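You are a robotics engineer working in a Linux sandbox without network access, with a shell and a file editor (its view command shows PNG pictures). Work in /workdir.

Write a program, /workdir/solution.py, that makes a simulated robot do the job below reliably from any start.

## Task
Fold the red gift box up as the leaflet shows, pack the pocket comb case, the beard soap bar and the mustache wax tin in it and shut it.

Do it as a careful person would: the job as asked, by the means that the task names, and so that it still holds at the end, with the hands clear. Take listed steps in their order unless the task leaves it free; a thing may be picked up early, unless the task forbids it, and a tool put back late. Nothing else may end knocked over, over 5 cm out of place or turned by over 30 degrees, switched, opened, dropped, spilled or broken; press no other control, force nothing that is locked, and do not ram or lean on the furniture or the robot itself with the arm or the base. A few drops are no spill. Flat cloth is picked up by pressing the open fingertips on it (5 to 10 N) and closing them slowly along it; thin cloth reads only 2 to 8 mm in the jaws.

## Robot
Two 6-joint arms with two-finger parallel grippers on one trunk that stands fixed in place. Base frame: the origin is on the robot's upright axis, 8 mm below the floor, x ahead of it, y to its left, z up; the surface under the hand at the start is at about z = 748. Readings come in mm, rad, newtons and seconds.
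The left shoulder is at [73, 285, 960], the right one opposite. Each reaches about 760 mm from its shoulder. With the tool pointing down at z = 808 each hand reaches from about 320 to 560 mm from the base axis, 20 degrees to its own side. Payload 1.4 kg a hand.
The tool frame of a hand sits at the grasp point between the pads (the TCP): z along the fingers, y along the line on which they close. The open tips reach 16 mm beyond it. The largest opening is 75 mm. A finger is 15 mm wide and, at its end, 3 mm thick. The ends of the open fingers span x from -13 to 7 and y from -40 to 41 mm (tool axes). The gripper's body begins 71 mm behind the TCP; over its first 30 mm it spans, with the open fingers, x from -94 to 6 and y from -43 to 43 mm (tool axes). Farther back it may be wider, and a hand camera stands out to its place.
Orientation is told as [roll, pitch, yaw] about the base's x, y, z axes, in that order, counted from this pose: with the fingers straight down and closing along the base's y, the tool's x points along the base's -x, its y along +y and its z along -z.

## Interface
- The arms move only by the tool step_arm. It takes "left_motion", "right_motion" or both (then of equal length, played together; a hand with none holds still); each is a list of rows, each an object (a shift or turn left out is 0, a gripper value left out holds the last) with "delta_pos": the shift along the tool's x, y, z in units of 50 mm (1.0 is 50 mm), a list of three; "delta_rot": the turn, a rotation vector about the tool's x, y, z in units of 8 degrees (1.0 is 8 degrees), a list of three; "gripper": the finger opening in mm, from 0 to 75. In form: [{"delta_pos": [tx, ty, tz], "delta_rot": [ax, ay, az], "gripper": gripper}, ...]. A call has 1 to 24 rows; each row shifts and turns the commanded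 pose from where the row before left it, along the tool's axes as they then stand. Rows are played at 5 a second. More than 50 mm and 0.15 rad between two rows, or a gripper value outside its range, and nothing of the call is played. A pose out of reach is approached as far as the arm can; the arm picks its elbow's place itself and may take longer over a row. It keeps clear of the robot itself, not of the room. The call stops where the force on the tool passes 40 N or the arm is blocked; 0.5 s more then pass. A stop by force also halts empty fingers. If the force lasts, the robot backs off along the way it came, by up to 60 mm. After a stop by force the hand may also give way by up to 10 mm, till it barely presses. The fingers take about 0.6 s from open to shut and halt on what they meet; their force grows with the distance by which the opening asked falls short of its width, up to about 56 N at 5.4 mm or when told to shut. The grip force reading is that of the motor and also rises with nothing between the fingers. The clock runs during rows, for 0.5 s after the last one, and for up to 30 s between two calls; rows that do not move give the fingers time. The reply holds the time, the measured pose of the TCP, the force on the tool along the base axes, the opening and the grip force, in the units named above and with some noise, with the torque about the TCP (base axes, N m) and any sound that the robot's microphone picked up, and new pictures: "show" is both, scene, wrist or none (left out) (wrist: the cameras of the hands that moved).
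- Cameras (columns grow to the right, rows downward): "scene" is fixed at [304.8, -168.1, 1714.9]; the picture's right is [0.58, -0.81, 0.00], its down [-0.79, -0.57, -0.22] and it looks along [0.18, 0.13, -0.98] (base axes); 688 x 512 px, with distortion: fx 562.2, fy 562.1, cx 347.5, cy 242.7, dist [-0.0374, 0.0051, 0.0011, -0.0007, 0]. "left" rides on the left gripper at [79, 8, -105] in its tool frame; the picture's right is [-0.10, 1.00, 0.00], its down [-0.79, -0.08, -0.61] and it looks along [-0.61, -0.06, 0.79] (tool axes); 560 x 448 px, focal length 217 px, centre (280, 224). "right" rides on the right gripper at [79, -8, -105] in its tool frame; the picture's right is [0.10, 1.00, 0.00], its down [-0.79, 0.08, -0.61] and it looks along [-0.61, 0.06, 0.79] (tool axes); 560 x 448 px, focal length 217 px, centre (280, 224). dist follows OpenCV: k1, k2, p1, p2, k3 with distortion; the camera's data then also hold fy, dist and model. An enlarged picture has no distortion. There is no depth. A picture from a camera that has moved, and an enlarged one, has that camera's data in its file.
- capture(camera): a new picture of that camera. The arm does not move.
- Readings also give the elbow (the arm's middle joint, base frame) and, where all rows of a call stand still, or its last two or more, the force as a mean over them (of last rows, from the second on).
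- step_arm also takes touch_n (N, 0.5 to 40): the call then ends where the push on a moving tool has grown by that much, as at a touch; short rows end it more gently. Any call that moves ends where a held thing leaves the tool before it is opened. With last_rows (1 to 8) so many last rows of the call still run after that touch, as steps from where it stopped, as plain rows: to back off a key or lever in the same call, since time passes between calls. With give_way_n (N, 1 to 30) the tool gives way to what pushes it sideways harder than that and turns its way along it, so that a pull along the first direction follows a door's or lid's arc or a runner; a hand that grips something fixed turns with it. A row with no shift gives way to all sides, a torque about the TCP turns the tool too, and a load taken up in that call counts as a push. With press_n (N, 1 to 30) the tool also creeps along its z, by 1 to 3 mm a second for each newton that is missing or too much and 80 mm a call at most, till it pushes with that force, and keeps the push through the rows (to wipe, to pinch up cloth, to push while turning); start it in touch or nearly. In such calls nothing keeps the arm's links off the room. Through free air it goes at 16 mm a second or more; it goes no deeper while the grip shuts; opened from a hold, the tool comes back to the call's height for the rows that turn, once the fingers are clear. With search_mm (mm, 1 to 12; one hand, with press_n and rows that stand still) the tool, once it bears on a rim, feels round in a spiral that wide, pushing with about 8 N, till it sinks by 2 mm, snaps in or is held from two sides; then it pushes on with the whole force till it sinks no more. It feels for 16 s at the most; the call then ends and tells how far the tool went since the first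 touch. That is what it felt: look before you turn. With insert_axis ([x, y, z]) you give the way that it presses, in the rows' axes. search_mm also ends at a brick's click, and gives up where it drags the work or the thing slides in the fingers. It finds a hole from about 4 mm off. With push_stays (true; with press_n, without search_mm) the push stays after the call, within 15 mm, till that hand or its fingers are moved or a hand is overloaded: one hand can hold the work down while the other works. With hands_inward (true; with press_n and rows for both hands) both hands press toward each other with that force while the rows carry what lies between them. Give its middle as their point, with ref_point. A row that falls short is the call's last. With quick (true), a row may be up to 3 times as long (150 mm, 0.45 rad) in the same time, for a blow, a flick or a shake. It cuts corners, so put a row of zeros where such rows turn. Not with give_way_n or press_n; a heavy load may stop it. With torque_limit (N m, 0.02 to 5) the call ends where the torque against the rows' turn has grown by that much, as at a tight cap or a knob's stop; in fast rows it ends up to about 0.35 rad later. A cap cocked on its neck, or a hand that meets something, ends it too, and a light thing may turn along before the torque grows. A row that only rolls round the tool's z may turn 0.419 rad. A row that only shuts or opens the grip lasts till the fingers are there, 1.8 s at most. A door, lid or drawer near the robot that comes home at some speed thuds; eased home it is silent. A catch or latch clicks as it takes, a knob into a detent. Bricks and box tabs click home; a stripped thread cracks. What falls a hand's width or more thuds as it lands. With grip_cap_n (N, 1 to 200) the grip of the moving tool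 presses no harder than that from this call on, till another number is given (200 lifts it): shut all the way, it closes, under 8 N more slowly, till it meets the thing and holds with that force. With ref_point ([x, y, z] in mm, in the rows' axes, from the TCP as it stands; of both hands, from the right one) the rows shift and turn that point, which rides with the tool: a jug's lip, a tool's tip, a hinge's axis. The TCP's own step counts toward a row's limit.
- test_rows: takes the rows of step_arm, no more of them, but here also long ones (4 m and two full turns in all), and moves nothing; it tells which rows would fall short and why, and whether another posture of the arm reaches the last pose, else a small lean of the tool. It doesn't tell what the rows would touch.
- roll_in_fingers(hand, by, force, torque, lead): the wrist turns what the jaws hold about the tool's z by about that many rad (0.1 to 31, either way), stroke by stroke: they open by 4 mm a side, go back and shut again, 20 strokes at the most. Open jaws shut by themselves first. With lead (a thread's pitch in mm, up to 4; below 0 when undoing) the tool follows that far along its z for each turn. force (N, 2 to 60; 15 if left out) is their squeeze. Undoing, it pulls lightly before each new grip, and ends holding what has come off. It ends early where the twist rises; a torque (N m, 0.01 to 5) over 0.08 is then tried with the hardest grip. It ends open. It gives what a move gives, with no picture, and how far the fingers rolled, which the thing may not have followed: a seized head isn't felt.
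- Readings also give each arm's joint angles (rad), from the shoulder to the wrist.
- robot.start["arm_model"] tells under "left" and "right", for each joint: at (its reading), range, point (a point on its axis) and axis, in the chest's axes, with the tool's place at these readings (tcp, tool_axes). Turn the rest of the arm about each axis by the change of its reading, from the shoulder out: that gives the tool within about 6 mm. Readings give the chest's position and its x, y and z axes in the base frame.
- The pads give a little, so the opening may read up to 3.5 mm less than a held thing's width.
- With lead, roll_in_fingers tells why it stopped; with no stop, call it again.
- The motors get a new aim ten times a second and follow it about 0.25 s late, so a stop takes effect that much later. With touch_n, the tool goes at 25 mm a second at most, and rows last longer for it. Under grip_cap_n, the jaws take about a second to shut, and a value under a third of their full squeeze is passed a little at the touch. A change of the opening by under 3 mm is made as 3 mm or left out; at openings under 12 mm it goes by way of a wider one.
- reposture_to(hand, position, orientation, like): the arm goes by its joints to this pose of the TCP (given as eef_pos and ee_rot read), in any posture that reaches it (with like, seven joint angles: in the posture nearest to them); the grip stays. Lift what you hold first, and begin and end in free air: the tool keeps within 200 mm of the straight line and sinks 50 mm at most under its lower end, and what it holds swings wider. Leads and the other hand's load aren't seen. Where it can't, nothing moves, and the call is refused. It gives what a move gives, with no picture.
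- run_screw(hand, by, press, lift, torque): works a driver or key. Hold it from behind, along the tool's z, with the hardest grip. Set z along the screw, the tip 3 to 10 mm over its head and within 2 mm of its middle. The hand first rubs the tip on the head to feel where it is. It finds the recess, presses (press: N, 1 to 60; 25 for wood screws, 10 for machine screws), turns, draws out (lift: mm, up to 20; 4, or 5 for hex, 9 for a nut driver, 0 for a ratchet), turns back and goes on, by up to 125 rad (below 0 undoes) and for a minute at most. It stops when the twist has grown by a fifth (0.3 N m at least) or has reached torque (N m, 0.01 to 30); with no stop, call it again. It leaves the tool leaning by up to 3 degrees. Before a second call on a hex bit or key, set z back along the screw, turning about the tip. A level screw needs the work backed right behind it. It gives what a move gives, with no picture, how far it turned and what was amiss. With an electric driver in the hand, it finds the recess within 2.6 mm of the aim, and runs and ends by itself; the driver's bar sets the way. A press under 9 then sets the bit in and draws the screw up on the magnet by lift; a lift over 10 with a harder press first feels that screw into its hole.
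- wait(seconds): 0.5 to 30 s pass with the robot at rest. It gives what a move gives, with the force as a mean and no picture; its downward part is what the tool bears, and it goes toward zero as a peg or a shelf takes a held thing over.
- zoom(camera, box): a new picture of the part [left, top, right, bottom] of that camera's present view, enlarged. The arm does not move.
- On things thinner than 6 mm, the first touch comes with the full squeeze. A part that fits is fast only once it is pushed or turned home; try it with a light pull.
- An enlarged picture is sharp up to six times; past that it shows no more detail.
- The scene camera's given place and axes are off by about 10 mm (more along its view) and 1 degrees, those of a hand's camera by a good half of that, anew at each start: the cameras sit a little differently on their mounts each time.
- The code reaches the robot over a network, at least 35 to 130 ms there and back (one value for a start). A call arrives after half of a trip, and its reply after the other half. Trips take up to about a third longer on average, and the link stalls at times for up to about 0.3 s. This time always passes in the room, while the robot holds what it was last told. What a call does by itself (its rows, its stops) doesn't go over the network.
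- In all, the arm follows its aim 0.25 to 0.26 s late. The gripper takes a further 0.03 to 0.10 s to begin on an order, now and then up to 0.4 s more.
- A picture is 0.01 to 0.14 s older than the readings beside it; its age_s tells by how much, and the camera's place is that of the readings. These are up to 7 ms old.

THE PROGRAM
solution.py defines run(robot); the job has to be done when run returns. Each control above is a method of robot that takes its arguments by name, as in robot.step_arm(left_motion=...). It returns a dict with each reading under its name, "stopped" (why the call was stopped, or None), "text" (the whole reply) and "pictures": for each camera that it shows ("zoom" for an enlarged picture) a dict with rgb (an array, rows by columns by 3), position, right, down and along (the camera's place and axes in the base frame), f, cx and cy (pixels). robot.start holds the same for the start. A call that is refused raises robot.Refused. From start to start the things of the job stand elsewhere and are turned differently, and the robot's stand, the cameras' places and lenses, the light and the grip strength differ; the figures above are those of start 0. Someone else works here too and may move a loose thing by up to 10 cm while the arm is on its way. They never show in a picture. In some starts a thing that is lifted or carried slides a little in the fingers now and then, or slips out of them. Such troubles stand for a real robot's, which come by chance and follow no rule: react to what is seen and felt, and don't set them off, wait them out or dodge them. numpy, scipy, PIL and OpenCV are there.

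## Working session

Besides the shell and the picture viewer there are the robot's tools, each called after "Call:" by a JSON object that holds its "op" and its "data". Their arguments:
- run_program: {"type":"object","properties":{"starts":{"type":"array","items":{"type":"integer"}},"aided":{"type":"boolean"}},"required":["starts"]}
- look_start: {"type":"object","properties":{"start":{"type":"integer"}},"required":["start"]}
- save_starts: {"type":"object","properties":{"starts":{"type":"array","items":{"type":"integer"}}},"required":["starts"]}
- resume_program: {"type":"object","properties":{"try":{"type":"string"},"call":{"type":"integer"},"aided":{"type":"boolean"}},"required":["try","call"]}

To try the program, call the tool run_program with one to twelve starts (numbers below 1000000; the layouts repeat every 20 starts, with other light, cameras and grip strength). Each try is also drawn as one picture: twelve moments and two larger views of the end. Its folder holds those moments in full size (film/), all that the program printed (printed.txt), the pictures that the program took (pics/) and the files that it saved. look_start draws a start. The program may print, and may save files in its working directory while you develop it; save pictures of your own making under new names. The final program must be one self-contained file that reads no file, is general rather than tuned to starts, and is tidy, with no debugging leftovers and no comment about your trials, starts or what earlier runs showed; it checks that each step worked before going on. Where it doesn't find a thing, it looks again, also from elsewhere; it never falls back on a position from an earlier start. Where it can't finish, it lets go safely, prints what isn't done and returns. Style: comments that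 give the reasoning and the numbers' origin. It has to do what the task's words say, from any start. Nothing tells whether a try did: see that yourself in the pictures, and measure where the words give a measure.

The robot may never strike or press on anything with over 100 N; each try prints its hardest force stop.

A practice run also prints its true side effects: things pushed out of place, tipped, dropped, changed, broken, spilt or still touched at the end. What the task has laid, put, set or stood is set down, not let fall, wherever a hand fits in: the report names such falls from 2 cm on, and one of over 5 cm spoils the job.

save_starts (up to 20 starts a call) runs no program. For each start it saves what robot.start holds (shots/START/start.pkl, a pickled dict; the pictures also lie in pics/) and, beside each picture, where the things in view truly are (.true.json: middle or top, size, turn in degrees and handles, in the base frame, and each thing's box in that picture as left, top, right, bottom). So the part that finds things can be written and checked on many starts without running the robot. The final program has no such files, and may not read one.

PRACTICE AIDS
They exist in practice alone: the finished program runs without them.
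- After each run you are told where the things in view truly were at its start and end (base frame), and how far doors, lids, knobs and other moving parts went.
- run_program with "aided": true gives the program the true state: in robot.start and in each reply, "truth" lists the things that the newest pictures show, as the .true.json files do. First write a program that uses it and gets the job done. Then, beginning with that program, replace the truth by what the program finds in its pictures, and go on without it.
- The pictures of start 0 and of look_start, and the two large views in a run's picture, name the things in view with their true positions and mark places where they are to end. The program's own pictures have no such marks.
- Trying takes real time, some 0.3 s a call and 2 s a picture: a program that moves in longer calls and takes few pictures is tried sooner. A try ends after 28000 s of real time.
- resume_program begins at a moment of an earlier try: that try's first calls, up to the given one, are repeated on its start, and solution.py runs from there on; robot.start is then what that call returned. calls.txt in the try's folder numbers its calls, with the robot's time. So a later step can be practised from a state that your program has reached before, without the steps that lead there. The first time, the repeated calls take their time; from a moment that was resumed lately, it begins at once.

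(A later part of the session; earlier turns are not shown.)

```bash
cd /workdir/src; cat p6_fold.py
```

```text
# ---------------------------------------------------------------------------- folding

class Folder(Bench):
    """The single folds.  Each begins with both hands clear; `hand` folds and the other one holds.

    Points of touch are taken from the die cut, about 10 mm inside a free edge for the longest lever.
    The hand's leans keep its 100 mm wide body and its camera off the table, the card and the other hand.
    The angle `top` to which a crease is bent follows from sprung_back(), the waits from the card's creep.
    """

    def angle(self, hand, name):
        return self.folds[crease(hand, name)]

    def hold_flat(self, hand, point, R, force, jaws=0, clear=(0, 0, 28)):
        """Press card that lies on the table.  The hand lands gently before it bears down."""
        spot = aim((*point, 3), R, jaws=jaws)
        self.enter(hand, beside(spot, *clear))
        self.way_out[hand] = [beside(spot, *clear)]
        self.go(hand, beside(spot, z=25), beside(spot, z=7), step=12, exact=True)
        self.bear_down(hand, spot, force)
        return pressing(spot, force)

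    def hold_side(self, hand, force):
        """Two spread fingertips on the flat side flap keep the box from turning."""
        self.hold_flat(hand, (178, 0), facing(0, 35), force, 70, clear=(20, -8, 30))

    def hold_middle(self, hand):
        return self.hold_flat(hand, (28, 0), facing(0, 42), 20, 52)

    def hold_base(self, hand):
        return self.hold_flat(hand, (36, -7), facing(9, 28, 342), 12, clear=(26, -7, 72))

    def hold_wall(self, hand, force, v=-10, u=70, rock=20):
        """Lay the shut fingers across the top of a finished side wall."""
        spot = aim((u, v, 60), abreast(72, rock), jaws=0)
        if self.here(hand).pose[0, 3] > 200:
            self.enter(hand, beside(spot, 40, 0, 30))
        self.go(hand, beside(spot, 40, 0, 30), beside(spot, z=8), exact=True)
        self.way_out[hand] = [beside(spot, z=10), beside(spot, 60, -15 - v / 2, 24)]
        self.bear_down(hand, spot, force)

    def hold_corner(self, hand):
        """At the wall's front end the hand leaves room for the lid and for the other hand."""
        self.hold_wall(hand, 14, v=-42, u=73, rock=18)

    def hold_any_side(self, hand):
        if self.angle(hand, 'outer') > 60:
            self.hold_wall(hand, 10)
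        else:
            self.hold_side(hand, 12)

    def bear_down(self, hand, spot, force):
        self.go(hand, *[pressing(spot, 3)] * 3, step=3)
        if self.stray(hand)[2] < -7:
            raise Trouble('the holding hand has missed the box')
        self.go(hand, pressing(spot, force))

    def pop(self, hand, holder, edge, radius, start, top, duck=0):
        """Lift a flap off the table.  Nothing gets under flat card, so a pad is pushed against its
        cut edge and carries it up by friction, on an arc about the crease.  The very tip may lose
        the edge, but leaves it a little higher each time, till a stroke has a lasting hold.
        duck: how much farther the hand rocks toward the robot on its way, to pass the lid's wing."""
        # Rocking the hand puts the pad's corner lowest; near the trunk, the hand camera has less room for that.
        rock = np.interp(self.box[0, 3] + edge[1], (294, 312), (3, 11))

        def pad(out, up, push=0, down=0):
            R = abreast(6, rock + np.interp(-out, (3, 13), (0, duck)), -4)
            return aim((edge[0] + out, edge[1], up), R, (-push, 0, -down), 50, (6, -25, 0))

        def brace(push):    # the holder leans against the push, so that its soft joints stay put
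            return holder._replace(force=holder.force - (.7 * push, 0, 0))

        def stroke(push, angles, seconds):
            self.go(hand, pad(4, 6), step=15, exact=True)
            # Land 3 mm outside the edge and slide in; the table's friction takes 2.4 N of the push.
            self.go(hand, pad(3, 0, 0, 1), pad(3, 0, 0, 2.5), *[pad(3, 0, 0, 4)] * 2, *[pad(0, 0, 6.4, 4)] * 2,
                    pad(0, 0, push, 4), other=[holder] * 7 + [brace(4)] * 3 + [brace(push)], step=2)
            arc = [cos_sin(angle) for angle in angles]
            self.go(hand, *[pad(radius * (c - 1), radius * s, push * c, .8 * push * s) for c, s in arc], step=11)
            self.wait(seconds)
            held = self.stray(hand)[0] > -6     # without the edge, the pushing hand overshoots
            c, s = arc[-1]
            self.go(hand, pad(radius * (c - 1), .8 * radius * s), pad(10, .7 * radius * s), pad(10, 25), other=[holder])
            return held

        self.enter(hand, pad(8, 40))
        for _ in range(4):
            if start > 12 or stroke(6, (10, 20, 40), 3):
                break
        stroke(4, range(20, top + 1, 20), 7)
        self.go(hand, beside(pad(12, 60), 15))

    def pop_ear(self, hand, wall):
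        """A long wall is too stiff to be lifted by friction, so its ear is bent up to serve as a handle."""
        edge = 137.4, {'back': 76, 'front': -80}[wall]
        self.pop(hand, self.hold_middle(OTHER[hand]), edge, 51.4, self.angle(hand, wall + '_ear'), 60)

    def raise_wall(self, hand, wall):
        """Swing a long wall up by that handle, far enough for a finger to get behind it."""
        self.hold_middle(OTHER[hand])
        ear, away = wall + '_ear', {'back': 1, 'front': -1}[wall]
        start, bent = max(0, self.angle(hand, wall)), max(35, self.angle(hand, ear))
        top, force = {'back': (84, 5.5), 'front': (76, 3)}[wall]        # the back wall carries the lid

        def grip(angle, ear_angle=60, out=28, jaws=None, lift=0):
            # The hand turns only half as far as the wall; the ear pivots between the pads.
            on_ear = aim((86 + out, away * 94, 1), abreast(90, 0, away * angle / 2 + 6), spot=(0, 0, -12)).pose
            return Aim(panel(ear, **{wall: angle, ear: ear_angle}) @ on_ear, lift * hinge(wall, angle)[:3, 2], jaws)

        self.enter(hand, grip(start, bent, 82, 26))
        self.go(hand, grip(start, bent, 68), exact=True)
        self.go(hand, grip(start, bent + 12, 34, 20), step=8, exact=True)
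        self.go(hand, *[grip(start, bent + 12, jaws=0)] * 9, grip_cap_n=12)
        self.go(hand, grip(start), *[grip(angle, lift=force) for angle in np.linspace(start, top, 9)], step=8)
        self.wait(8)
        self.go(hand, grip(top - 10), grip(top - 20), *[grip(top - 20, jaws=24)] * 3, grip(top - 24, out=70), step=10)

    def flatten_ear(self, hand, wall):
        """Undo the handle, or it would prop the wall up.  Close to the wall's crease, which is as easily undone."""
        self.hold_side(OTHER[hand], 12)
        ear, away = wall + '_ear', {'back': 1, 'front': -1}[wall]
        start = self.angle(hand, ear) + 15

        def finger(angle):
            T = panel(ear, **{wall: self.angle(hand, wall), ear: angle})
            return aim(apply(T, (124, away * 76, 4)), facing(0, 15, 0), jaws=0, spot=(3, 0, 0))

        self.enter(hand, beside(finger(start), z=50))
        self.go(hand, finger(start), step=12, exact=True)
        self.go(hand, *map(finger, np.linspace(start, -4, 6)), step=5)
        self.wait(4)
        self.go(hand, finger(20), beside(finger(20), z=50))

    def stand_back(self, hand, top=156, force=7):
        """From behind, push the back wall over until its ears bear on the card below."""
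        self.hold_side(OTHER[hand], 22)
        start = min(self.angle(hand, 'back'), 70)

        def finger(angle, push=0, rock=0):
            c, s = cos_sin(angle)
            # Below the lid, or its crease would give.  Till the wall is upright the finger's thick part
            # does the pushing, and it has to pass under the wing, so the tip stays lower still.
            height = max(23, 49 * s - 4 * c - np.interp(angle, (95, 120), (11, 0)))
            R = abreast(np.interp(angle, (95, 125, 150), (69, 50, 40)), rock)
            return aim((71, 56 + 49 * c + 4 * s, height), R, (0, -push * s, push * c), 0, (3, 0, 0))

        self.enter(hand, aim((185, 100, 45), abreast(55, 8), jaws=0))
        self.go(hand, beside(finger(start), 78, 10), beside(finger(start), 0, 10))
        self.go(hand, *[finger(a, np.interp(a, (60, top - 18, top), (1, 2, force)))
                        for a in np.linspace(start, top, 15)], step=12)
        self.wait(10)
        back = [finger(a, rock=np.interp(a, (80, 130), (-14, 0))) for a in np.linspace(top - 11, 83, 5)]
        self.go(hand, *back, beside(back[-1], 85), aim((230, 45, 110), abreast(60, 10)), step=15)

    def stand_front(self, hand, top=156, force=7):
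        self.hold_side(OTHER[hand], 22)
        start, flip = min(self.angle(hand, 'front'), 70), np.diag([1., -1, 1])
        R = rz(270) @ flip @ abreast(15, 32) @ flip

        def finger(angle, push=0, gap=0):
            (c, s), (c_low, s_low) = cos_sin(angle), cos_sin(max(angle, 70))
            # The tip hangs 12 mm past the wall's edge.
            point = (62, -56 - 57.4 * c + 12 * c_low - 4 * s_low - gap, 57.4 * s - 12 * s_low - 4 * c_low)
            return aim(point, R, (0, push * s, push * c), 0)

        self.enter(hand, beside(finger(start, gap=22), z=38))
        self.go(hand, finger(start, gap=22), finger(start, gap=10), step=15, exact=True)
        self.go(hand, *[finger(a, np.interp(a, (top - 18, top), (2.5, force)))
                        for a in np.linspace(start + 2, top, 13)], step=8)
        self.wait(10)
        self.go(hand, *map(finger, np.linspace(top, 80, 6)[1:]), aim((80, -90, 100), R), step=10)

    def fold_back_ear(self, hand):
        """One stroke near the ear's end, ever lower on it, so that the wall is not levered open."""
        self.hold_side(OTHER[hand], 15)
        start, top = min(self.angle(hand, 'back_ear') - 5, 40), 158
        wall = min(self.angle(hand, 'back'), 90)
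        postures = np.array([(265, 55, 355), (258, 56, 346), (244, 58, 333), (220, 58, 315)])

        def finger(angle, gap=0, push=1, farthest=None):
            point = [np.interp(farthest or angle, (0, 90, top), track) for track in ((125, 128, 130), (77, 74, 68))]
            R = facing(*[np.interp(angle, (-22, 40, 95, top), column) for column in postures.T])
            return against('back_ear', dict(back=wall, back_ear=angle), point, R, gap, push)

        self.enter(hand, beside(finger(start, 9), 45, 0, 20))
        self.go(hand, beside(finger(start, 9), 30), finger(start, 9), step=12, exact=True)
        self.go(hand, *map(finger, np.linspace(start, 90, 7)[1:]), step=10)
        self.go(hand, *map(finger, np.linspace(90, top, 5)[1:]), step=10)
        self.wait(7)
        rest = sprung_back(top)
        off = finger(rest, 12, 0, top)
        self.go(hand, *[finger(top + part * (rest - top), 2 * part, 0, top) for part in (.25, .5, .75, 1)],
                off, beside(off, 60, 0, 20), step=10)

    def fold_front_ear(self, hand):
        """Shut fingers start the ear; then they open, and the second one backs the wall meanwhile."""
        self.hold_side(OTHER[hand], 15)
        start, top = 40 if self.angle(hand, 'front_ear') > 45 else -20, 156

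        def touch(angle, R, gap, push):
            point = np.interp(angle, (0, top), (126, 129)), np.interp(angle, (0, top), (-72, -68))
            return against('front_ear', dict(front=92, front_ear=angle), point, R, gap,
                           push * np.interp(angle, (100, 140), (1, .3)), FINGER * (1, -1, 1))

        def shut(angle, gap=0):
            R = facing(np.interp(angle, (40, 95), (349, 354)), 45, np.interp(angle, (-22, 95), (330, 340)))
            return touch(angle, R, gap, 1)

        def spread(angle, gap=0):
            camera = np.interp(angle, (40, 90), (352, 360))
            one = touch(angle, facing(camera, 44, camera + np.interp(angle, (100, 125), (0, 3))), gap, 1)
            to_wall = one.pose[1, 3] + 57 + np.interp(angle, (100, 130), (5, 0))
            jaws = 50 if angle < 100 else min(50, to_wall)
            return Aim(one.pose @ shift(0, jaws / 2, 0), one.force, jaws)

        self.enter(hand, beside(shut(start, 9), 45, 0, 25))
        self.go(hand, beside(shut(start, 9), 30, 0, 3), shut(start, 9), step=12, exact=True)
        self.go(hand, *map(shut, np.linspace(start, 95, 7)[1:]), step=10)
        self.go(hand, shut(75, 3), shut(55, 3), shut(42, 8), *[spread(42, 8)] * 3, step=10)
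        self.go(hand, *map(spread, (60, 80, 100)), step=10)
        self.go(hand, *map(spread, np.linspace(100, top, 7)[1:]), step=4)
        self.wait(7)
        rest = sprung_back(top)
        off = spread(rest, 12)
        self.go(hand, *[spread(top + part * (rest - top), 2 * part) for part in (.25, .5, .75, 1)],
                off, beside(off, 60, 0, 20), step=6)

    def pop_side(self, hand):
        self.pop(hand, self.hold_base(OTHER[hand]), (206.8, -13), 58, self.side_lift(hand), 80, duck=21)

    def side_bend(self, hand):
        """The ridge's two creases lie too close together for the cameras to tell them apart."""
        return self.angle(hand, 'top') + self.angle(hand, 'inner')

    def side_lift(self, hand):
        return self.angle(hand, 'outer') + self.side_bend(hand)

    def raise_side(self, hand):
        """The back of the inner finger pushes the raised end inward until the outer wall stands."""
        self.hold_base(OTHER[hand])
        jaws = 70

        def finger(outer, top, inner, push=0, gap=0):
            T, total = panel('inner', outer=outer, top=top, inner=inner), outer + top + inner
            if total < 80:      # on the cut edge, 12 mm above the tip; later the tip on the face
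                point, spot = apply(T, (206.8, -5, 0)), (0, jaws / 2 + 5, -12)
            else:
                point, spot = apply(T, (195, -5, -2)), (0, jaws / 2 + 1.5, -1)
            return aim(point + (gap, 0, 0), abreast(np.interp(total, (32, 100, 140), (8, 25, 35)), 33),
                       push * T[:3, 2], jaws, spot)

        self.enter(hand, beside(finger(0, 8, 24, gap=20), z=25))
        self.go(hand, finger(0, 8, 24, gap=10), step=12, exact=True)
        shapes = [(0, 8, 24), (0, 12, 33), (0, 15, 45)] + [(outer, 18, 52) for outer in (8, 20, 35, 50, 65, 78, 87)]
        self.go(hand, *[finger(*shape, push=1.5) for shape in shapes], step=8)
        self.wait(6)
        self.go(hand, finger(75, 14, 42), finger(60, 10, 32), finger(50, 8, 28, gap=8),
                finger(45, 8, 28, gap=25), step=10)

    def crease_ridge(self, hand):
        """The side wall has two creases 5 mm apart.  The stiffer one gives only when the ridge is
        pressed hard from above, and without it the tabs cannot reach their slots."""
        def finger(outer, top, inner, inward=0, down=0, gap=0):
            point = apply(panel('inner', outer=outer, top=top, inner=inner), (175, -10, -1))
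            return aim(point + (gap, 0, 0), abreast(76, 10), (-inward, 0, -down), 0, (3, -2, 0))

        bent = np.clip(self.side_bend(hand) - 15, 33, 70)
        self.enter(hand, finger(44, 8, bent, gap=25))
        self.go(hand, finger(44, 8, bent, gap=10), exact=True)
        self.go(hand, *[finger(outer, 8, bent, .6) for outer in (44, 60, 70, 80, 88)], step=6)
        self.go(hand, finger(90, 15, max(bent, 50), 1.5, 1.5), finger(90, 20, 70, 1.5, 3), step=4)
        for force in (10, 15, 20, 25):
            if self.stray(hand)[2] < -18:
                raise Trouble('the finger has slipped off the ridge')
            self.go(hand, *[finger(90, 20, 70, 3, force)] * 2, step=4)
        self.wait(6)
        self.go(hand, finger(90, 20, 70, 1, 2), *[finger(outer, 20, 40) for outer in (88, 70, 50)],
                finger(50, 20, 30, gap=20), step=6)

    def roll_side(self, hand):
        """Pinch the inner wall down over the ears, then draw it down until its tabs click home."""
        def rear(outer, gap=0, push=0):     # the lower fingertip on the outer wall, the upper one over the flap's end
            point = apply(panel('outer', outer=outer), (130, -8, 0)) + (gap, 0, 0)
            R = abreast(np.interp(outer, (50, 90), (55, 45)), np.interp(outer, (50, 90), (24, 30)))
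            return aim(point, R, (-push, 0, 0), 74, (4, -37, 0))

        def pinch(top, inner, down_inside, up_outside):
            a = apply(panel('inner', outer=89, top=top, inner=inner), (151 + down_inside, -5, 0))
            b = apply(panel('outer', outer=89), (88.3 + up_outside, -5, 0))
            R = abreast(np.degrees(np.arctan2(a[2] - b[2], b[0] - a[0])), 33)
            return aim((a + b) / 2, R, (-1, 0, -.7), min(75, norm(b - a)), (4, 0, 0))

        self.enter(hand, beside(rear(46, 35), z=35))
        self.go(hand, rear(46, 5), step=15, exact=True)
        try:
            self.go(hand, *[rear(outer, push=1) for outer in (50, 60, 70, 80, 89)], step=6)
            for shape in (54, 16, 34, 38), (55, 40, 40, 34), (68, 48, 40, 32), (80, 56, 40, 28), (86, 62, 42, 22):
                self.go(hand, *[pinch(*shape)] * 3, step=3, turn=.05)
                if self.arms[hand].width > pinch(*shape).jaws + 10:
                    raise Trouble('the flap stands edgewise in the jaws')
            self.go(hand, astride(19, 0, 30), astride(18, -4, 25), step=3, turn=.05)
            for width in 20, 15, 10:        # the tabs scrape over the base here, so the grip is capped
                self.go(hand, *[astride(18, -4, width)] * 3, step=2, turn=.05, grip_cap_n=18)
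            self.go(hand, *[astride(18, -4, 6, 0)] * 4, *[astride(18, 0, 6, 0)] * 2)
            self.draw_down(hand)
        finally:
            # Out by the way in: a wall that has not latched springs open and would hang in rising jaws.
            self.go(hand, astride(34, 20, 74), *map(rear, (88, 70, 46)), beside(rear(46, 35), z=35),
                    step=10, grip_cap_n=200)

    def draw_down(self, hand):
        """A firm pinch carries the tabs past their slots; under a light one they drop in as the jaws slide down."""
        clicks = self.clicks
        for _ in range(3):
            self.go(hand, *[astride(18, 0, 6, 0)] * 8, grip_cap_n=3)
            for z in 12, 8:
                self.go(hand, *[astride(z, 0, 6, 0, 7)] * 4, step=.7)
            self.go(hand, astride(12, 0, 6, 0), *[astride(12, 0, 13)] * 3, astride(20, 0, 13), step=4)
            if self.clicks > clicks:
                break
        self.go(hand, *[astride(18, 0, 50)] * 3, step=4)

    def seat_side(self, hand):
        """For a wall that stays rolled over but has not clicked: draw it down again, then press on its ridge."""
        over = beside(astride(80, 0, 36), 14)
        self.enter(hand, over)
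        self.go(hand, beside(over, z=-60), step=10, exact=True)
        self.go(hand, astride(20, 0, 13), step=3)
        self.draw_down(hand)
        self.go(hand, beside(over, z=-55), over, self.gate(over), step=10, grip_cap_n=200)
        self.hold_wall(hand, 18)

    def latch_side(self, hand):
        self.hold_any_side(OTHER[hand])
        if self.angle(hand, 'outer') > 80:
            return self.seat_side(hand)
        if self.side_bend(hand) < 90:       # bent any farther, the flap would duck under the finger
            self.crease_ridge(hand)
        self.roll_side(hand)

    def fold_wing(self, hand):
        """The other hand steadies the upright lid by the tuck flap, which is still flat."""
        holder, start, top = OTHER[hand], min(self.angle(hand, 'wing'), 45), 153
        lid = dict(back=90, lid=0)

        def steady(u, z, jaws=None, down=0):
            return aim((u, 55, z), facing(0, 24), (0, 0, -down), jaws)

        def finger(angle, gap=0):
            R = facing(np.interp(angle, (0, 155), (360, 348)), 50, np.interp(angle, (0, 155), (362, 330)))
            return against('wing', dict(lid, wing=angle), (119, 188), R, gap, 1)

        self.swing({holder: steady(150, 215, 50), hand: beside(finger(start, 15), 70, 0, 20)})
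        self.go(holder, steady(70, 205), steady(10, 203), other=[finger(start, 12)], exact=True)
        self.way_out[holder] = [steady(10, 203, 40)] * 3 + [steady(70, 205), steady(150, 215)]
        self.go(holder, *[steady(10, 203, 0)] * 5, steady(10, 203, 0, 4))
        for angles in np.linspace(start, 50, 3), (70, 95), (115, 135, top):
            self.go(hand, *map(finger, angles), step=8)
        self.wait(7)
        rest = sprung_back(top)
        self.go(hand, *[finger(top + part * (rest - top), 2 * part) for part in (.25, .5, .75, 1)],
                finger(rest, 15), step=8)

    def fold_tuck(self, hand):
        """A push would bend the lid instead, so the nearly shut jaws twist the flap like a wrench.
        Once it is bent over, a finger can press it on from above."""
        self.hold_wall(OTHER[hand], 10, v=-30)
        top = 132

        def wrench(angle, up=10, jaws=4, lid=0):
            R = abreast(90, 0, np.interp(angle, (20, 80), (65, 90)))
            flap = panel('tuck', back=90, lid=lid, tuck=angle - lid)
            return Aim(flap @ pose(R, (0, 223.7 + up, 1)), np.zeros(3), jaws)

        def finger(angle, gap=0, down=2, farthest=None):
            R = rx(np.interp(farthest or angle, (60, 150), (5, 20))) @ facing(0, 25)
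            return pressing(against('tuck', dict(back=90, tuck=angle), (0, 264.7), R, gap), down)

        if self.angle(hand, 'tuck') < 40:
            self.swing({hand: beside(wrench(0, 75, 40), 140, -30)})
            self.go(hand, wrench(0, 68, 40), wrench(0, 10, 40), exact=True)
            self.go(hand, *[wrench(0)] * 3, *[wrench(a, lid=-a / 9) for a in (15, 30, 45, 60, 75, 86)])
            self.wait(7)
            self.go(hand, wrench(70, lid=-4), wrench(58), wrench(58, jaws=30), wrench(58, 75, 30),
                    beside(wrench(58, 75, 0), 0, 10, 25))
        else:
            self.enter(hand, finger(55, 25, 0))
        self.go(hand, finger(55, 25, 0), finger(55, 10, 0), exact=True)
        for angles in (55, 70, 85), (100, 115, top):
            self.go(hand, *map(finger, angles), step=8)
        self.wait(8)
        rest = sprung_back(top)
        self.go(hand, *[finger(a, 0, 0, top) for a in np.linspace(top, rest, 5)[1:]], finger(rest, 25, 0, top), step=8)

    @staticmethod
    def on_lid(angle, gap=0, forward=0, down=0):
        R = rx(np.interp(angle, (0, 45, 90), (-6, 0, 5))) @ facing(0, np.interp(angle, (0, 60), (45, 30)))
        return pressing(against('lid', dict(back=90, lid=angle), (-5, 202), R, gap), down, forward)

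    def lower_lid(self, hand):
        """Bring the lid down until the tuck flap nearly meets the front wall; it springs back half way."""
        start = min(self.angle(hand, 'lid'), 30)
        self.hold_corner(OTHER[hand])
        self.enter(hand, beside(self.on_lid(start, 8), z=50))
        self.go(hand, self.on_lid(start, 8), exact=True)
        self.go(hand, *[self.on_lid(a, 0, 2, 1) for a in np.linspace(start, 38, 4)], self.on_lid(50, 0, 1, 1), step=8)
        self.wait(6)
        self.go(hand, self.on_lid(40), self.on_lid(30), step=8)
        self.leave(OTHER[hand])     # it is in the wing's way; from here on the push is downward and holds the box
        self.go(hand, *[self.on_lid(a, down=1) for a in (42, 54, 65, 75, 83)], step=8)
        self.wait(8)
        self.go(hand, *map(self.on_lid, (70, 60, 50)), self.on_lid(50, 30), step=8)

    def tuck_in(self, hand):
        """The flap's end passes inside the front wall only while it is bent by more than 103 degrees.
        One hand stands behind the box; the other pinches flap and lid and leads both down."""
        lid, tuck, steerer = self.angle(hand, 'lid'), self.angle(hand, 'tuck'), OTHER[hand]

        def stop(gap, z=20, push=0):
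            return aim((-8, 67 + gap, z), rx(-10) @ facing(0, 36), (0, -push, 0), 0)

        def rear(lid):
            return apply(panel('lid', back=90, lid=lid), (5, 193.7, -4))

        def pinch(front, lid, push=0):      # the front fingertip at that (v, z), the rear one on the lid
            a, b = np.r_[5, front], rear(lid)
            R = rx(np.degrees(np.arctan2(b[2] - a[2], b[1] - a[1]))) @ facing(0, 38)
            return aim((a + b) / 2, R, (0, push, 0), min(75, norm(b - a)))

        def press(lid):     # the rear finger alone; the front one passes outside the wall
            return aim(rear(lid), rx(10) @ facing(0, 38), (0, 0, -1), 56, (0, -28, 0))

        on_flap = apply(panel('tuck', back=90, lid=lid, tuck=tuck), (5, 260, 0))[1:]
        over = pinch(on_flap + (-6, 14), lid - 8)
        self.enter(hand, stop(12, 110))
        self.go(hand, stop(8, 40), stop(4), step=15, exact=True)
        self.enter(steerer, beside(over, 40, 0, 40))
        self.go(steerer, over, exact=True)
        self.go(hand, stop(0), step=3)
        # At first the lid ducks instead of the flap bending, so the front finger goes down before it goes in.
        # Past the right angle the push lifts the lid again, and the flap's end clears the wall.
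        path = (-61, 85, 51, 0), (-50, 85, 51, 1), (-41, 86, 52, 2), (-43, 78, 61, 1.5), (-45, 69, 69, 1.5)
        for v, z, angle, push in path:
            self.go(steerer, pinch((v, z), angle, push), other=[stop(0, push=max(1, push))], step=2, turn=.05)
        self.go(steerer, press(74), other=[stop(0)], step=3, turn=.05)
        self.go(steerer, press(86), step=3)
        self.go(steerer, beside(press(86), z=60), other=[stop(10), stop(15, 108)])

    def press_lid(self, hand):
        self.enter(hand, self.on_lid(70, 25))
        self.go(hand, self.on_lid(72, 4), exact=True)
        path = (75, 1), (80, 2), (85, 3), (90, 3), (90, 6)      # the flaps rub on the walls, harder toward the end
        self.go(hand, *[self.on_lid(angle, down=force) for angle, force in path], step=3)
        self.wait(8)
        # A shut lid's top is 58 mm up.  The fingertip tells that more finely than the cameras do.
        self.lid_home = self.arms[hand].tip()[2, 3] - self.box[2, 3] < 62
        self.go(hand, self.on_lid(90), self.on_lid(90, 60), step=8)
```

```bash
cd /workdir/src; cat p5_bench.py p3_box.py
```

```text
# ---------------------------------------------------------------------------- moving and looking

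class Bench(Rig):
    """The robot at its table: motions in the box's frame, and what the cameras tell of the box."""

    # (fingertip, facing) for the calibration: four high views, then the postures used in folding.
    SURVEY = [((150, 0, 150), (270, 8, 0)), ((140, 20, 140), (330, 15)), ((150, -30, 140), (225, 15, 320)),
              ((140, 30, 130), (20, 20, 0)), ((150, 80, 75), (270, 22, 290)), ((110, 60, 75), (270, 60, 352)),
              ((120, 30, 70), (245, 60, 335)), ((90, 20, 65), (300, 45, 330)), ((90, -60, 60), (0, 25, 350)),
              ((90, 30, 60), (0, 45, 330)), ((170, 0, 60), (0, 42)), ((120, 30, 60), (0, 32, 300)),
              ((120, 20, 60), (270, 36, 290)), ((190, 10, 60), (270, 8, 320))]
    # From here a hand camera sees the whole box past the fingers, and the scene camera sees it too.
    LOOKOUT = aim((265, -70, 175), facing(345, 50), jaws=0)
    INWARD = aim((50, 110, 1010), facing(345))      # high above the trunk, from the base's origin

    def __init__(self, robot):
        super().__init__(robot)
        self.cameras = robot.start['pictures']
        self.scene = self.cameras['scene']
        self.scene_fix = np.eye(4)      # corrects the given pose of the scene camera
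        self.box = level(385, 0, 740, -90)      # nominal, until the blank has been found
        self.folds = {crease(side, name): 0. for side in HANDS for name in PANELS if name != 'base'}
        self.locked = set()             # the creases that cannot move any more
        self.leaflet = self.table = None
        self.folding = False            # from then on the box stays square before the robot
        self.lid_home = False           # whether the lid was felt to go all the way down
        self.way_out = {}               # of the hand that holds the box

    def world(self, hand, target, frame=None):
        frame = (self.box if frame is None else frame) @ MIRROR[hand]
        return Aim(frame @ target.pose @ SWAP_FINGERS[hand], frame[:3, :3] @ target.force, target.jaws)

    def own(self, hand, T, jaws=None):
        """A pose of the fingertips in the base frame, as an aim of that hand."""
        return Aim(inv(self.box @ MIRROR[hand]) @ T @ SWAP_FINGERS[hand], np.zeros(3), jaws)

    def here(self, hand):
        arm = self.arms[hand]
        return self.own(hand, arm.tip(arm.goal.q))

    def stray(self, hand):
        """How far the fingertips have stopped from their goal, in that hand's half of the box frame."""
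        return self.arms[hand].error() @ (self.box @ MIRROR[hand])[:3, :3]

    def go(self, hand, *aims, other=(), step=25, turn=.12, exact=False, **options):
        """Move along straight lines, at step mm and turn rad a row; the other hand may move too.
        exact is for motions that end in free air, where the hand can be made to arrive."""
        plans = {hand: aims, OTHER[hand]: other} if other else {hand: aims}
        before = {h: self.arms[h].q for h in plans}
        self.play({h: self.arms[h].line([self.world(h, a) for a in plans[h]], step, turn) for h in plans}, **options)
        if exact:
            free = [h for h in plans if not self.arms[h].goal.force.any()]
            for h in free:
                self.arms[h].learn(before[h])
            self.settle(free)

    def swing(self, targets, frame=None, **options):
        self.play({hand: self.arms[hand].arc(self.world(hand, target, frame).pose, target.jaws)
                   for hand, target in targets.items()}, **options)

    @staticmethod
    def gate(target):
        """Beside the box and above the things, where the hand has room to turn."""
        u, v, z = target.pose[:3, 3]
        return beside(target, max(225 - u, 15), min(0, 20 - v / 2), max(105 - z, 10))

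    def enter(self, hand, target):
        self.swing({hand: self.gate(target)})
        self.go(hand, beside(target))

    def leave(self, hand):
        here = self.here(hand)
        path = [here] + self.way_out.pop(hand, [])
        self.go(hand, *path, self.gate(path[-1]))

    def withdraw(self):
        """Both hands to the lookouts.  The holder goes last, or a bent flap would fling the box away."""
        nominal = level(385, 0, self.box[2, 3], -90)
        for hand in sorted(HANDS, key=lambda h: h in self.way_out):
            u, _, z = self.here(hand).pose[:3, 3]
            if self.folding and (u < 220 or z < 100):
                self.leave(hand)
            elif z < 70:
                self.go(hand, beside(self.here(hand), z=75 - z))
        self.swing(dict.fromkeys(HANDS, self.LOOKOUT), nominal, grip_cap_n=200)

    def park(self):
        """Both hands high up beside their shoulders, out of the scene camera's view of the table."""
        self.swing(dict.fromkeys(HANDS, aim((470, 0, 0), facing(270), jaws=0)), level(215, 0, 985, -90))

    def scene_view(self, point=None, radius=None):
        """An enlarged picture by the scene camera round a point, or of all that it sees.
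        The camera may stand beside the robot; the arm on that side then swings inward for the picture."""
        height, width = self.scene['rgb'].shape[:2]
        window, camera = [0, 0, width, height], self.scene_fix @ camera_pose(self.scene)
        grid = np.array([(x, y, 0) for x in np.linspace(-1, 1, 7) for y in np.linspace(-1, 1, 7)])
        spots = (450, 0, self.box[2, 3]) + grid * (200, 400, 0)
        if point is not None:
            window, spots = self.window(self.scene, camera, point, radius), point + grid * radius / 2
        arm = self.arms['left' if camera[1, 3] > 0 else 'right']
        inward = self.world(arm.hand, self.INWARD, level(0, 0, 0, -90)).pose
        path = [arm.goal]
        if arm.hides(arm.q, camera, spots) > arm.hides(arm.solve(inward), camera, spots) + .15:
            path += arm.arc(inward, None)
            self.play({arm.hand: path})
        picture = self.call('zoom', camera='scene', box=window)['pictures']['zoom']
        if path[1:]:
            self.play({arm.hand: path[::-1]})
        return View(picture, self.scene_fix @ camera_pose(picture))

    def hand_view(self, hand, point, radius):
        arm = self.arms[hand]
        window = self.window(self.cameras[hand], arm.tip() @ arm.mount, point, radius)
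        picture = self.call('zoom', camera=hand, box=window)['pictures']['zoom']
        fix = arm.tip() @ arm.mount @ inv(arm.reading @ TIP @ arm.nominal_mount)
        return View(picture, fix @ camera_pose(picture))

    def scout(self, hand, aside, ahead, camera):
        """All that a hand camera sees from high above the table, with the camera at that azimuth."""
        self.swing({hand: aim((aside, ahead, 245), facing(camera), jaws=75)}, level(290, 0, self.box[2, 3], -90))
        return self.hand_view(hand, self.box[:3, 3], np.inf)

    @staticmethod
    def window(picture, T, point, radius):
        size = np.array(picture['rgb'].shape[1::-1])
        x, y, z = apply(inv(T), point)
        z = max(z, 1)
        half = size * min(.5, picture['f'] * radius / z / size[1])
        centre = np.clip(picture['f'] * np.array([x, y]) / z + (picture['cx'], picture['cy']), half, size - half)
        return [int(n) for n in (*(centre - half), *(centre + half))]

    def find_blank(self):
        """Locate the flat blank.  It lies level, which corrects the scene camera's tilt as well."""
        for _ in range(3):
            guess = spot_blank(self.scene_view(), self.box[2, 3])
            if guess is not None:
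                view = self.scene_view(apply(guess, (0, 60, 0)), 265)
                camera = view.T
                if locate_camera(view, guess) is not None:
                    return camera @ inv(view.T) @ guess
            self.withdraw()
            self.park()
        raise Failure('the flat box cannot be found')

    def calibrate(self):
        self.park()
        for attempt in range(3):
            seen = self.find_blank()
            self.box = level(*seen[:3, 3], yaw_of(seen))
            self.scene_fix = self.box @ inv(seen) @ self.scene_fix
            frame = level(360, .6 * apply(self.box, (0, 50, 0))[1] + 20 * attempt, self.box[2, 3], -90)
            fits = [Calibration(arm, self.box) for arm in self.arms.values()]
            for number, (point, posture) in enumerate(self.SURVEY):
                before = {hand: arm.q for hand, arm in self.arms.items()}
                self.swing(dict.fromkeys(HANDS, aim(point, facing(*posture), jaws=75)), frame)
                for hand, arm in self.arms.items():
                    arm.learn(before[hand])
                pictures = self.play(dict.fromkeys(HANDS, []), show='wrist')['pictures']
                for fit in fits:
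                    fit.add(pictures[fit.arm.hand])
                    if number == 3:     # a first estimate, before the hands go low
                        fit.rough([40, 40, 30, 30, 20, 20, 14, 10, 7, 5, 3, 2, 2])
            for fit in fits:
                fit.rough([10, 7, 5, 3, 2, 2])
            agreed = all([fit.fine() for fit in fits])
            self.park()
            if agreed and apart(self.find_blank(), self.box)[0] < 8:    # nobody has moved the blank
                break
        else:
            raise Failure('the arms cannot be calibrated')
        # So far all is in the scene camera's frame; the shoulders know better where the robot is.
        gaps = [arm.chain.points[0] - apply(arm.base, arm.chain.points[0]) for arm in self.arms.values()]
        centring = shift(*np.mean(gaps, 0))
        self.box, self.scene_fix = centring @ self.box, centring @ self.scene_fix
        for arm in self.arms.values():
            arm.base = centring @ arm.base
        self.leaflet = find_leaflet(self.scene_view(), self.box)
        self.table = find_table([self.scout(hand, 350, 0, 350) for hand in HANDS], self.box)

    def inspect(self, expected):
        """Measure the box's pose and folds from the lookouts; expected holds the folds that should have changed."""
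        middle = apply(self.box, (0, 60 if expected.get('back', self.folds['back']) < 60 else 0, 40))
        for radius in 240, 340:
            views = [self.scene_view(middle, radius)] + [self.hand_view(h, middle + (0, 0, 40), radius) for h in HANDS]
            measurement = Measurement(views, self.box)
            if radius > 240:
                measurement.search(self.folds)
            box, folds, share = measurement.fit(self.folds, expected, self.locked)
            if share > .55:
                self.box, self.folds = box, folds
                return
        raise Failure('the box cannot be made out any more')

    def screens(self, view, point):
        """The corners of those panels of the box that may stand between a camera and a point."""
        return [apply(T, corners) for T, corners in zip(self.box @ sheet_poses(self.folds), CORNERS)
                if apply(inv(T), [view.T[:3, 3], point])[:, 2].prod() < 0]

    def find(self, name):
        """Where a thing lies now, by the scene camera or else by a hand camera from several places."""
        def search(overview, close_up):
            for guess in spot_thing(overview, name, self.box[2, 3]):
                view = close_up(guess[:3, 3])
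                if (place := fit_thing(view, name, guess, self.screens(view, apply(guess, (0, 0, 16))))) is not None:
                    return place

        self.park()
        if (place := search(self.scene_view(), lambda point: self.scene_view(point, 110))) is not None:
            return place
        for hand in sorted(HANDS, key=lambda h: h != THINGS[name].hand):
            for outlook in (400, 0, 270), (280, 0, 350), (300, 120, 290), (130, 0, 270):
                place = search(self.scout(hand, *outlook), lambda point: self.hand_view(hand, point, 130))
                if place is not None:
                    return place
            self.park()
        raise Failure(f'the {name} cannot be found')

# ---------------------------------------------------------------------------- the box
# Box frame: origin under the middle of the base, u to the right, v toward the lid, z up.
# The die cut is measured from enlarged pictures of the flat blank; the card is 2 mm thick.
# Only the right half is given.  A fold angle is 0 when flat and 90 in the finished box.

def symmetric(half):
    return half + [(-u, v) for u, v in half[::-1]]


Panel = namedtuple('Panel', 'parent hinge axis outline')
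EAR = [(86, 58), (133.5, 58), (137.4, 62), (137.4, 96.3), (112.5, 110.3), (86, 112)]
WING = [(86.6, 116.8), (95.9, 120.9), (104.2, 127.1), (113, 136.6), (121.5, 148.5), (129.5, 162.1),
        (129.5, 201), (80, 218.6)]
TUCK = [(75.7, 223.7), (75.7, 253.5), (74.1, 261.9), (69.2, 269.2), (62.2, 273.9), (53.8, 275.6)]
PANELS = {
    'base': Panel(None, None, None, symmetric([(88.3, -56), (88.3, 56)])),
    'front': Panel('base', (0, -56), (-1, 0), symmetric([(3, -103), (7.6, -105.8), (10.8, -113.4),
                                                         (86, -113.4), (86, -56)])),
    'back': Panel('base', (0, 56), (1, 0), symmetric([(86, 56), (86, 114.3)])),
    'lid': Panel('back', (0, 114.3), (1, 0), symmetric([(80, 114.3), (80, 223.7)])),
    'tuck': Panel('lid', (0, 223.7), (1, 0), symmetric(TUCK)),
    'front_ear': Panel('front', (86, 0), (0, -1), [(u, -v) for u, v in EAR[::-1]]),
    'back_ear': Panel('back', (86, 0), (0, -1), EAR),
    'outer': Panel('base', (88.3, 0), (0, -1), [(88.3, -56.7), (146.4, -56.7), (146.4, 56.7), (88.3, 56.7)]),
    'top': Panel('outer', (146.4, 0), (0, -1), [(146.4, -53.7), (151, -53.5), (151, 53.5), (146.4, 53.7)]),
    'inner': Panel('top', (151, 0), (0, -1), [(151, -53.5), (206.8, -50.7), (206.8, 50.7), (151, 53.5)]),
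    'wing': Panel('lid', (80, 0), (0, -1), [(80, 116)] + WING),
}
MIDDLE = ('base', 'front', 'back', 'lid', 'tuck')       # the other panels come in pairs
OUTLINE = np.array(symmetric(
    [(10.8, -113.4), (86, -113.4)] + PANELS['front_ear'].outline[:-1]
    + [(133.5, -56.7), (146.4, -56.7), (146.4, -53.7), (206.8, -50.7), (206.8, 50.7), (146.4, 53.7),
       (146.4, 56.7), (133.5, 56.7)] + EAR[1:] + WING + [(80, 223.7)] + TUCK))


def crease(side, name):
    """The key under which the fold angle of a panel on that side is kept."""
    return name if name in MIDDLE else f'{side} {name}'


@lru_cache(256)
def hinge(name, angle):
    R, pivot = rotv(np.array([*PANELS[name].axis, 0]) * np.radians(angle)), np.array([*PANELS[name].hinge, 1.])
    return pose(R, pivot - R @ pivot)


def panel(name, **angles):
    """The pose that takes points of a right-hand panel from the flat blank to the folded box."""
    parent = PANELS[name].parent
    return panel(parent, **angles) @ hinge(name, angles.get(name, 0)) if parent else np.eye(4)


SHEETS = [(side, name) for name in PANELS for side in HANDS if side == 'right' or name not in MIDDLE]
CREASES = [crease(*sheet) for sheet in SHEETS[1:]]
CORNERS = [np.array([(u, v, 1) for u, v in PANELS[name].outline]) for _, name in SHEETS]


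def sheet_poses(folds):
    """The poses of all panels, left and right, for these fold angles."""
    angles = {side: {name: folds.get(crease(side, name), 0) for name in PANELS} for side in HANDS}
    return np.array([MIRROR[side] @ panel(name, **angles[side]) for side, name in SHEETS])


def sprung_back(angle):
    """What this card keeps of a bend that was held for six seconds or more: it takes 146 degrees to keep 90."""
    return min(angle - 13.5, .65 * angle - 5)


# ---------------------------------------------------------------------------- hand poses
# Every motion is written for the right hand on the right side of the box, in the box frame.
# The left hand makes the mirror image of it.

Aim = namedtuple('Aim', 'pose force jaws')
MIRROR = {'left': np.diag([-1., 1, 1, 1]), 'right': np.eye(4)}
SWAP_FINGERS = {'left': np.diag([1., -1, 1, 1]), 'right': np.eye(4)}


def facing(camera, lean=0, toward=None):
    """Fingers down with the camera at that azimuth (0 outward, 270 toward the robot); then the
    hand leans over toward an azimuth, by default the camera's."""
    c, s = cos_sin(camera if toward is None else toward)
    return rotv(np.radians(lean) * np.array([-s, c, 0])) @ rz(camera + 180) @ DOWN


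def abreast(lean, rock=0, yaw=0):
    """Jaws closing along u; the hand rocks toward the robot and then leans outward."""
    return rz(yaw) @ ry(lean) @ rx(rock) @ facing(270)


def aim(point, R, force=(0, 0, 0), jaws=None, spot=(0, 0, 0)):
    """Put a spot of the hand (tool axes, from between the fingertips) on a point."""
    return Aim(pose(R, np.subtract(point, R @ spot)), np.array(force, float), jaws)


def beside(target, u=0, v=0, z=0):
    """The same aim some way off, pressing on nothing."""
    return Aim(shift(u, v, z) @ target.pose, np.zeros(3), target.jaws)


def pressing(target, down, forward=0):
    """The same aim, pressing down and toward the robot."""
    return target._replace(force=np.array([0., -forward, -down]))


def astride(z, lean, width, jaws=None, down=0):
    """Jaws over a side wall, the outer fingertip on it at the height z."""
    return aim((89.5, -5, z), abreast(lean, 33), (0, 0, -down), width if jaws is None else jaws, (0, -width / 2, 0))


def finger_points():
    """Points on one shut finger.  It is a wedge, straight on the camera's side (x = 7)."""
    depth, back, thickness = [0, 30, 57, 73], [-6, -33, -57, -90], [3, 10, 21, 29]
    return np.array([(x, y, -d) for d in range(0, 74, 3) for y in (d / 24, np.interp(d, depth, thickness))
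                     for x in np.linspace(np.interp(d, depth, back), 7, 12)])


FINGER = finger_points()
FINGERS = np.vstack([FINGER, FINGER * (1, -1, 1)])


def against(name, angles, point, R, gap=0, push=0, fingers=FINGERS):
    """Shut fingers on the outside of a folded panel, their tip over a point of the blank.
    With a gap they hover that far off; without one they may push."""
    T, outline = panel(name, **angles), np.float32(PANELS[name].outline)
    local = fingers @ (T[:3, :3].T @ R).T + (*point, 0)
    depth = max(z for u, v, z in local.tolist() if cv2.pointPolygonTest(outline, (u, v), False) >= 0)
    return aim(apply(T, (*point, -depth - gap)), R, T[:3, 2] * push * (gap == 0), 0)


# ---------------------------------------------------------------------------- the things
# berth: the pose in which a thing first touches the base, in its hand's half of the box frame.
# The comb case ends along the front wall, the soap and the tin side by side behind it; that
# leaves room for the lid's flaps.  leans: how the hand may lean when it grips, the best first.

Thing = namedtuple('Thing', 'hand colour size round leans berth')
THINGS = {
    'comb case': Thing('right', 'tan', (105, 34, 16), False, (10, 0, 20, 30, 40),
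                       aim((14, -19, 2), rx(10), spot=(0, -17, 0)).pose),
    'soap bar': Thing('right', 'green', (72, 46, 19), False, (10, 0, 20, 30),
                      aim((34, 5, 2), rx(18), spot=(0, -23, 0)).pose),
    'wax tin': Thing('left', 'black', (51, 51, 18), True, (37,),
                     aim((18, 21, 2), ry(-13) @ rz(270), spot=(0, -25, 0)).pose),
}


def thing_outline(name):
    """Points round the foot of a thing, in its own frame."""
    thing = THINGS[name]
    ring = np.array([(*cos_sin(angle), 0) for angle in np.arange(0, 360, 22.5)])
    if not thing.round:
        ring /= np.abs(ring).max(1, keepdims=True)
    return ring * thing.size / 2
```

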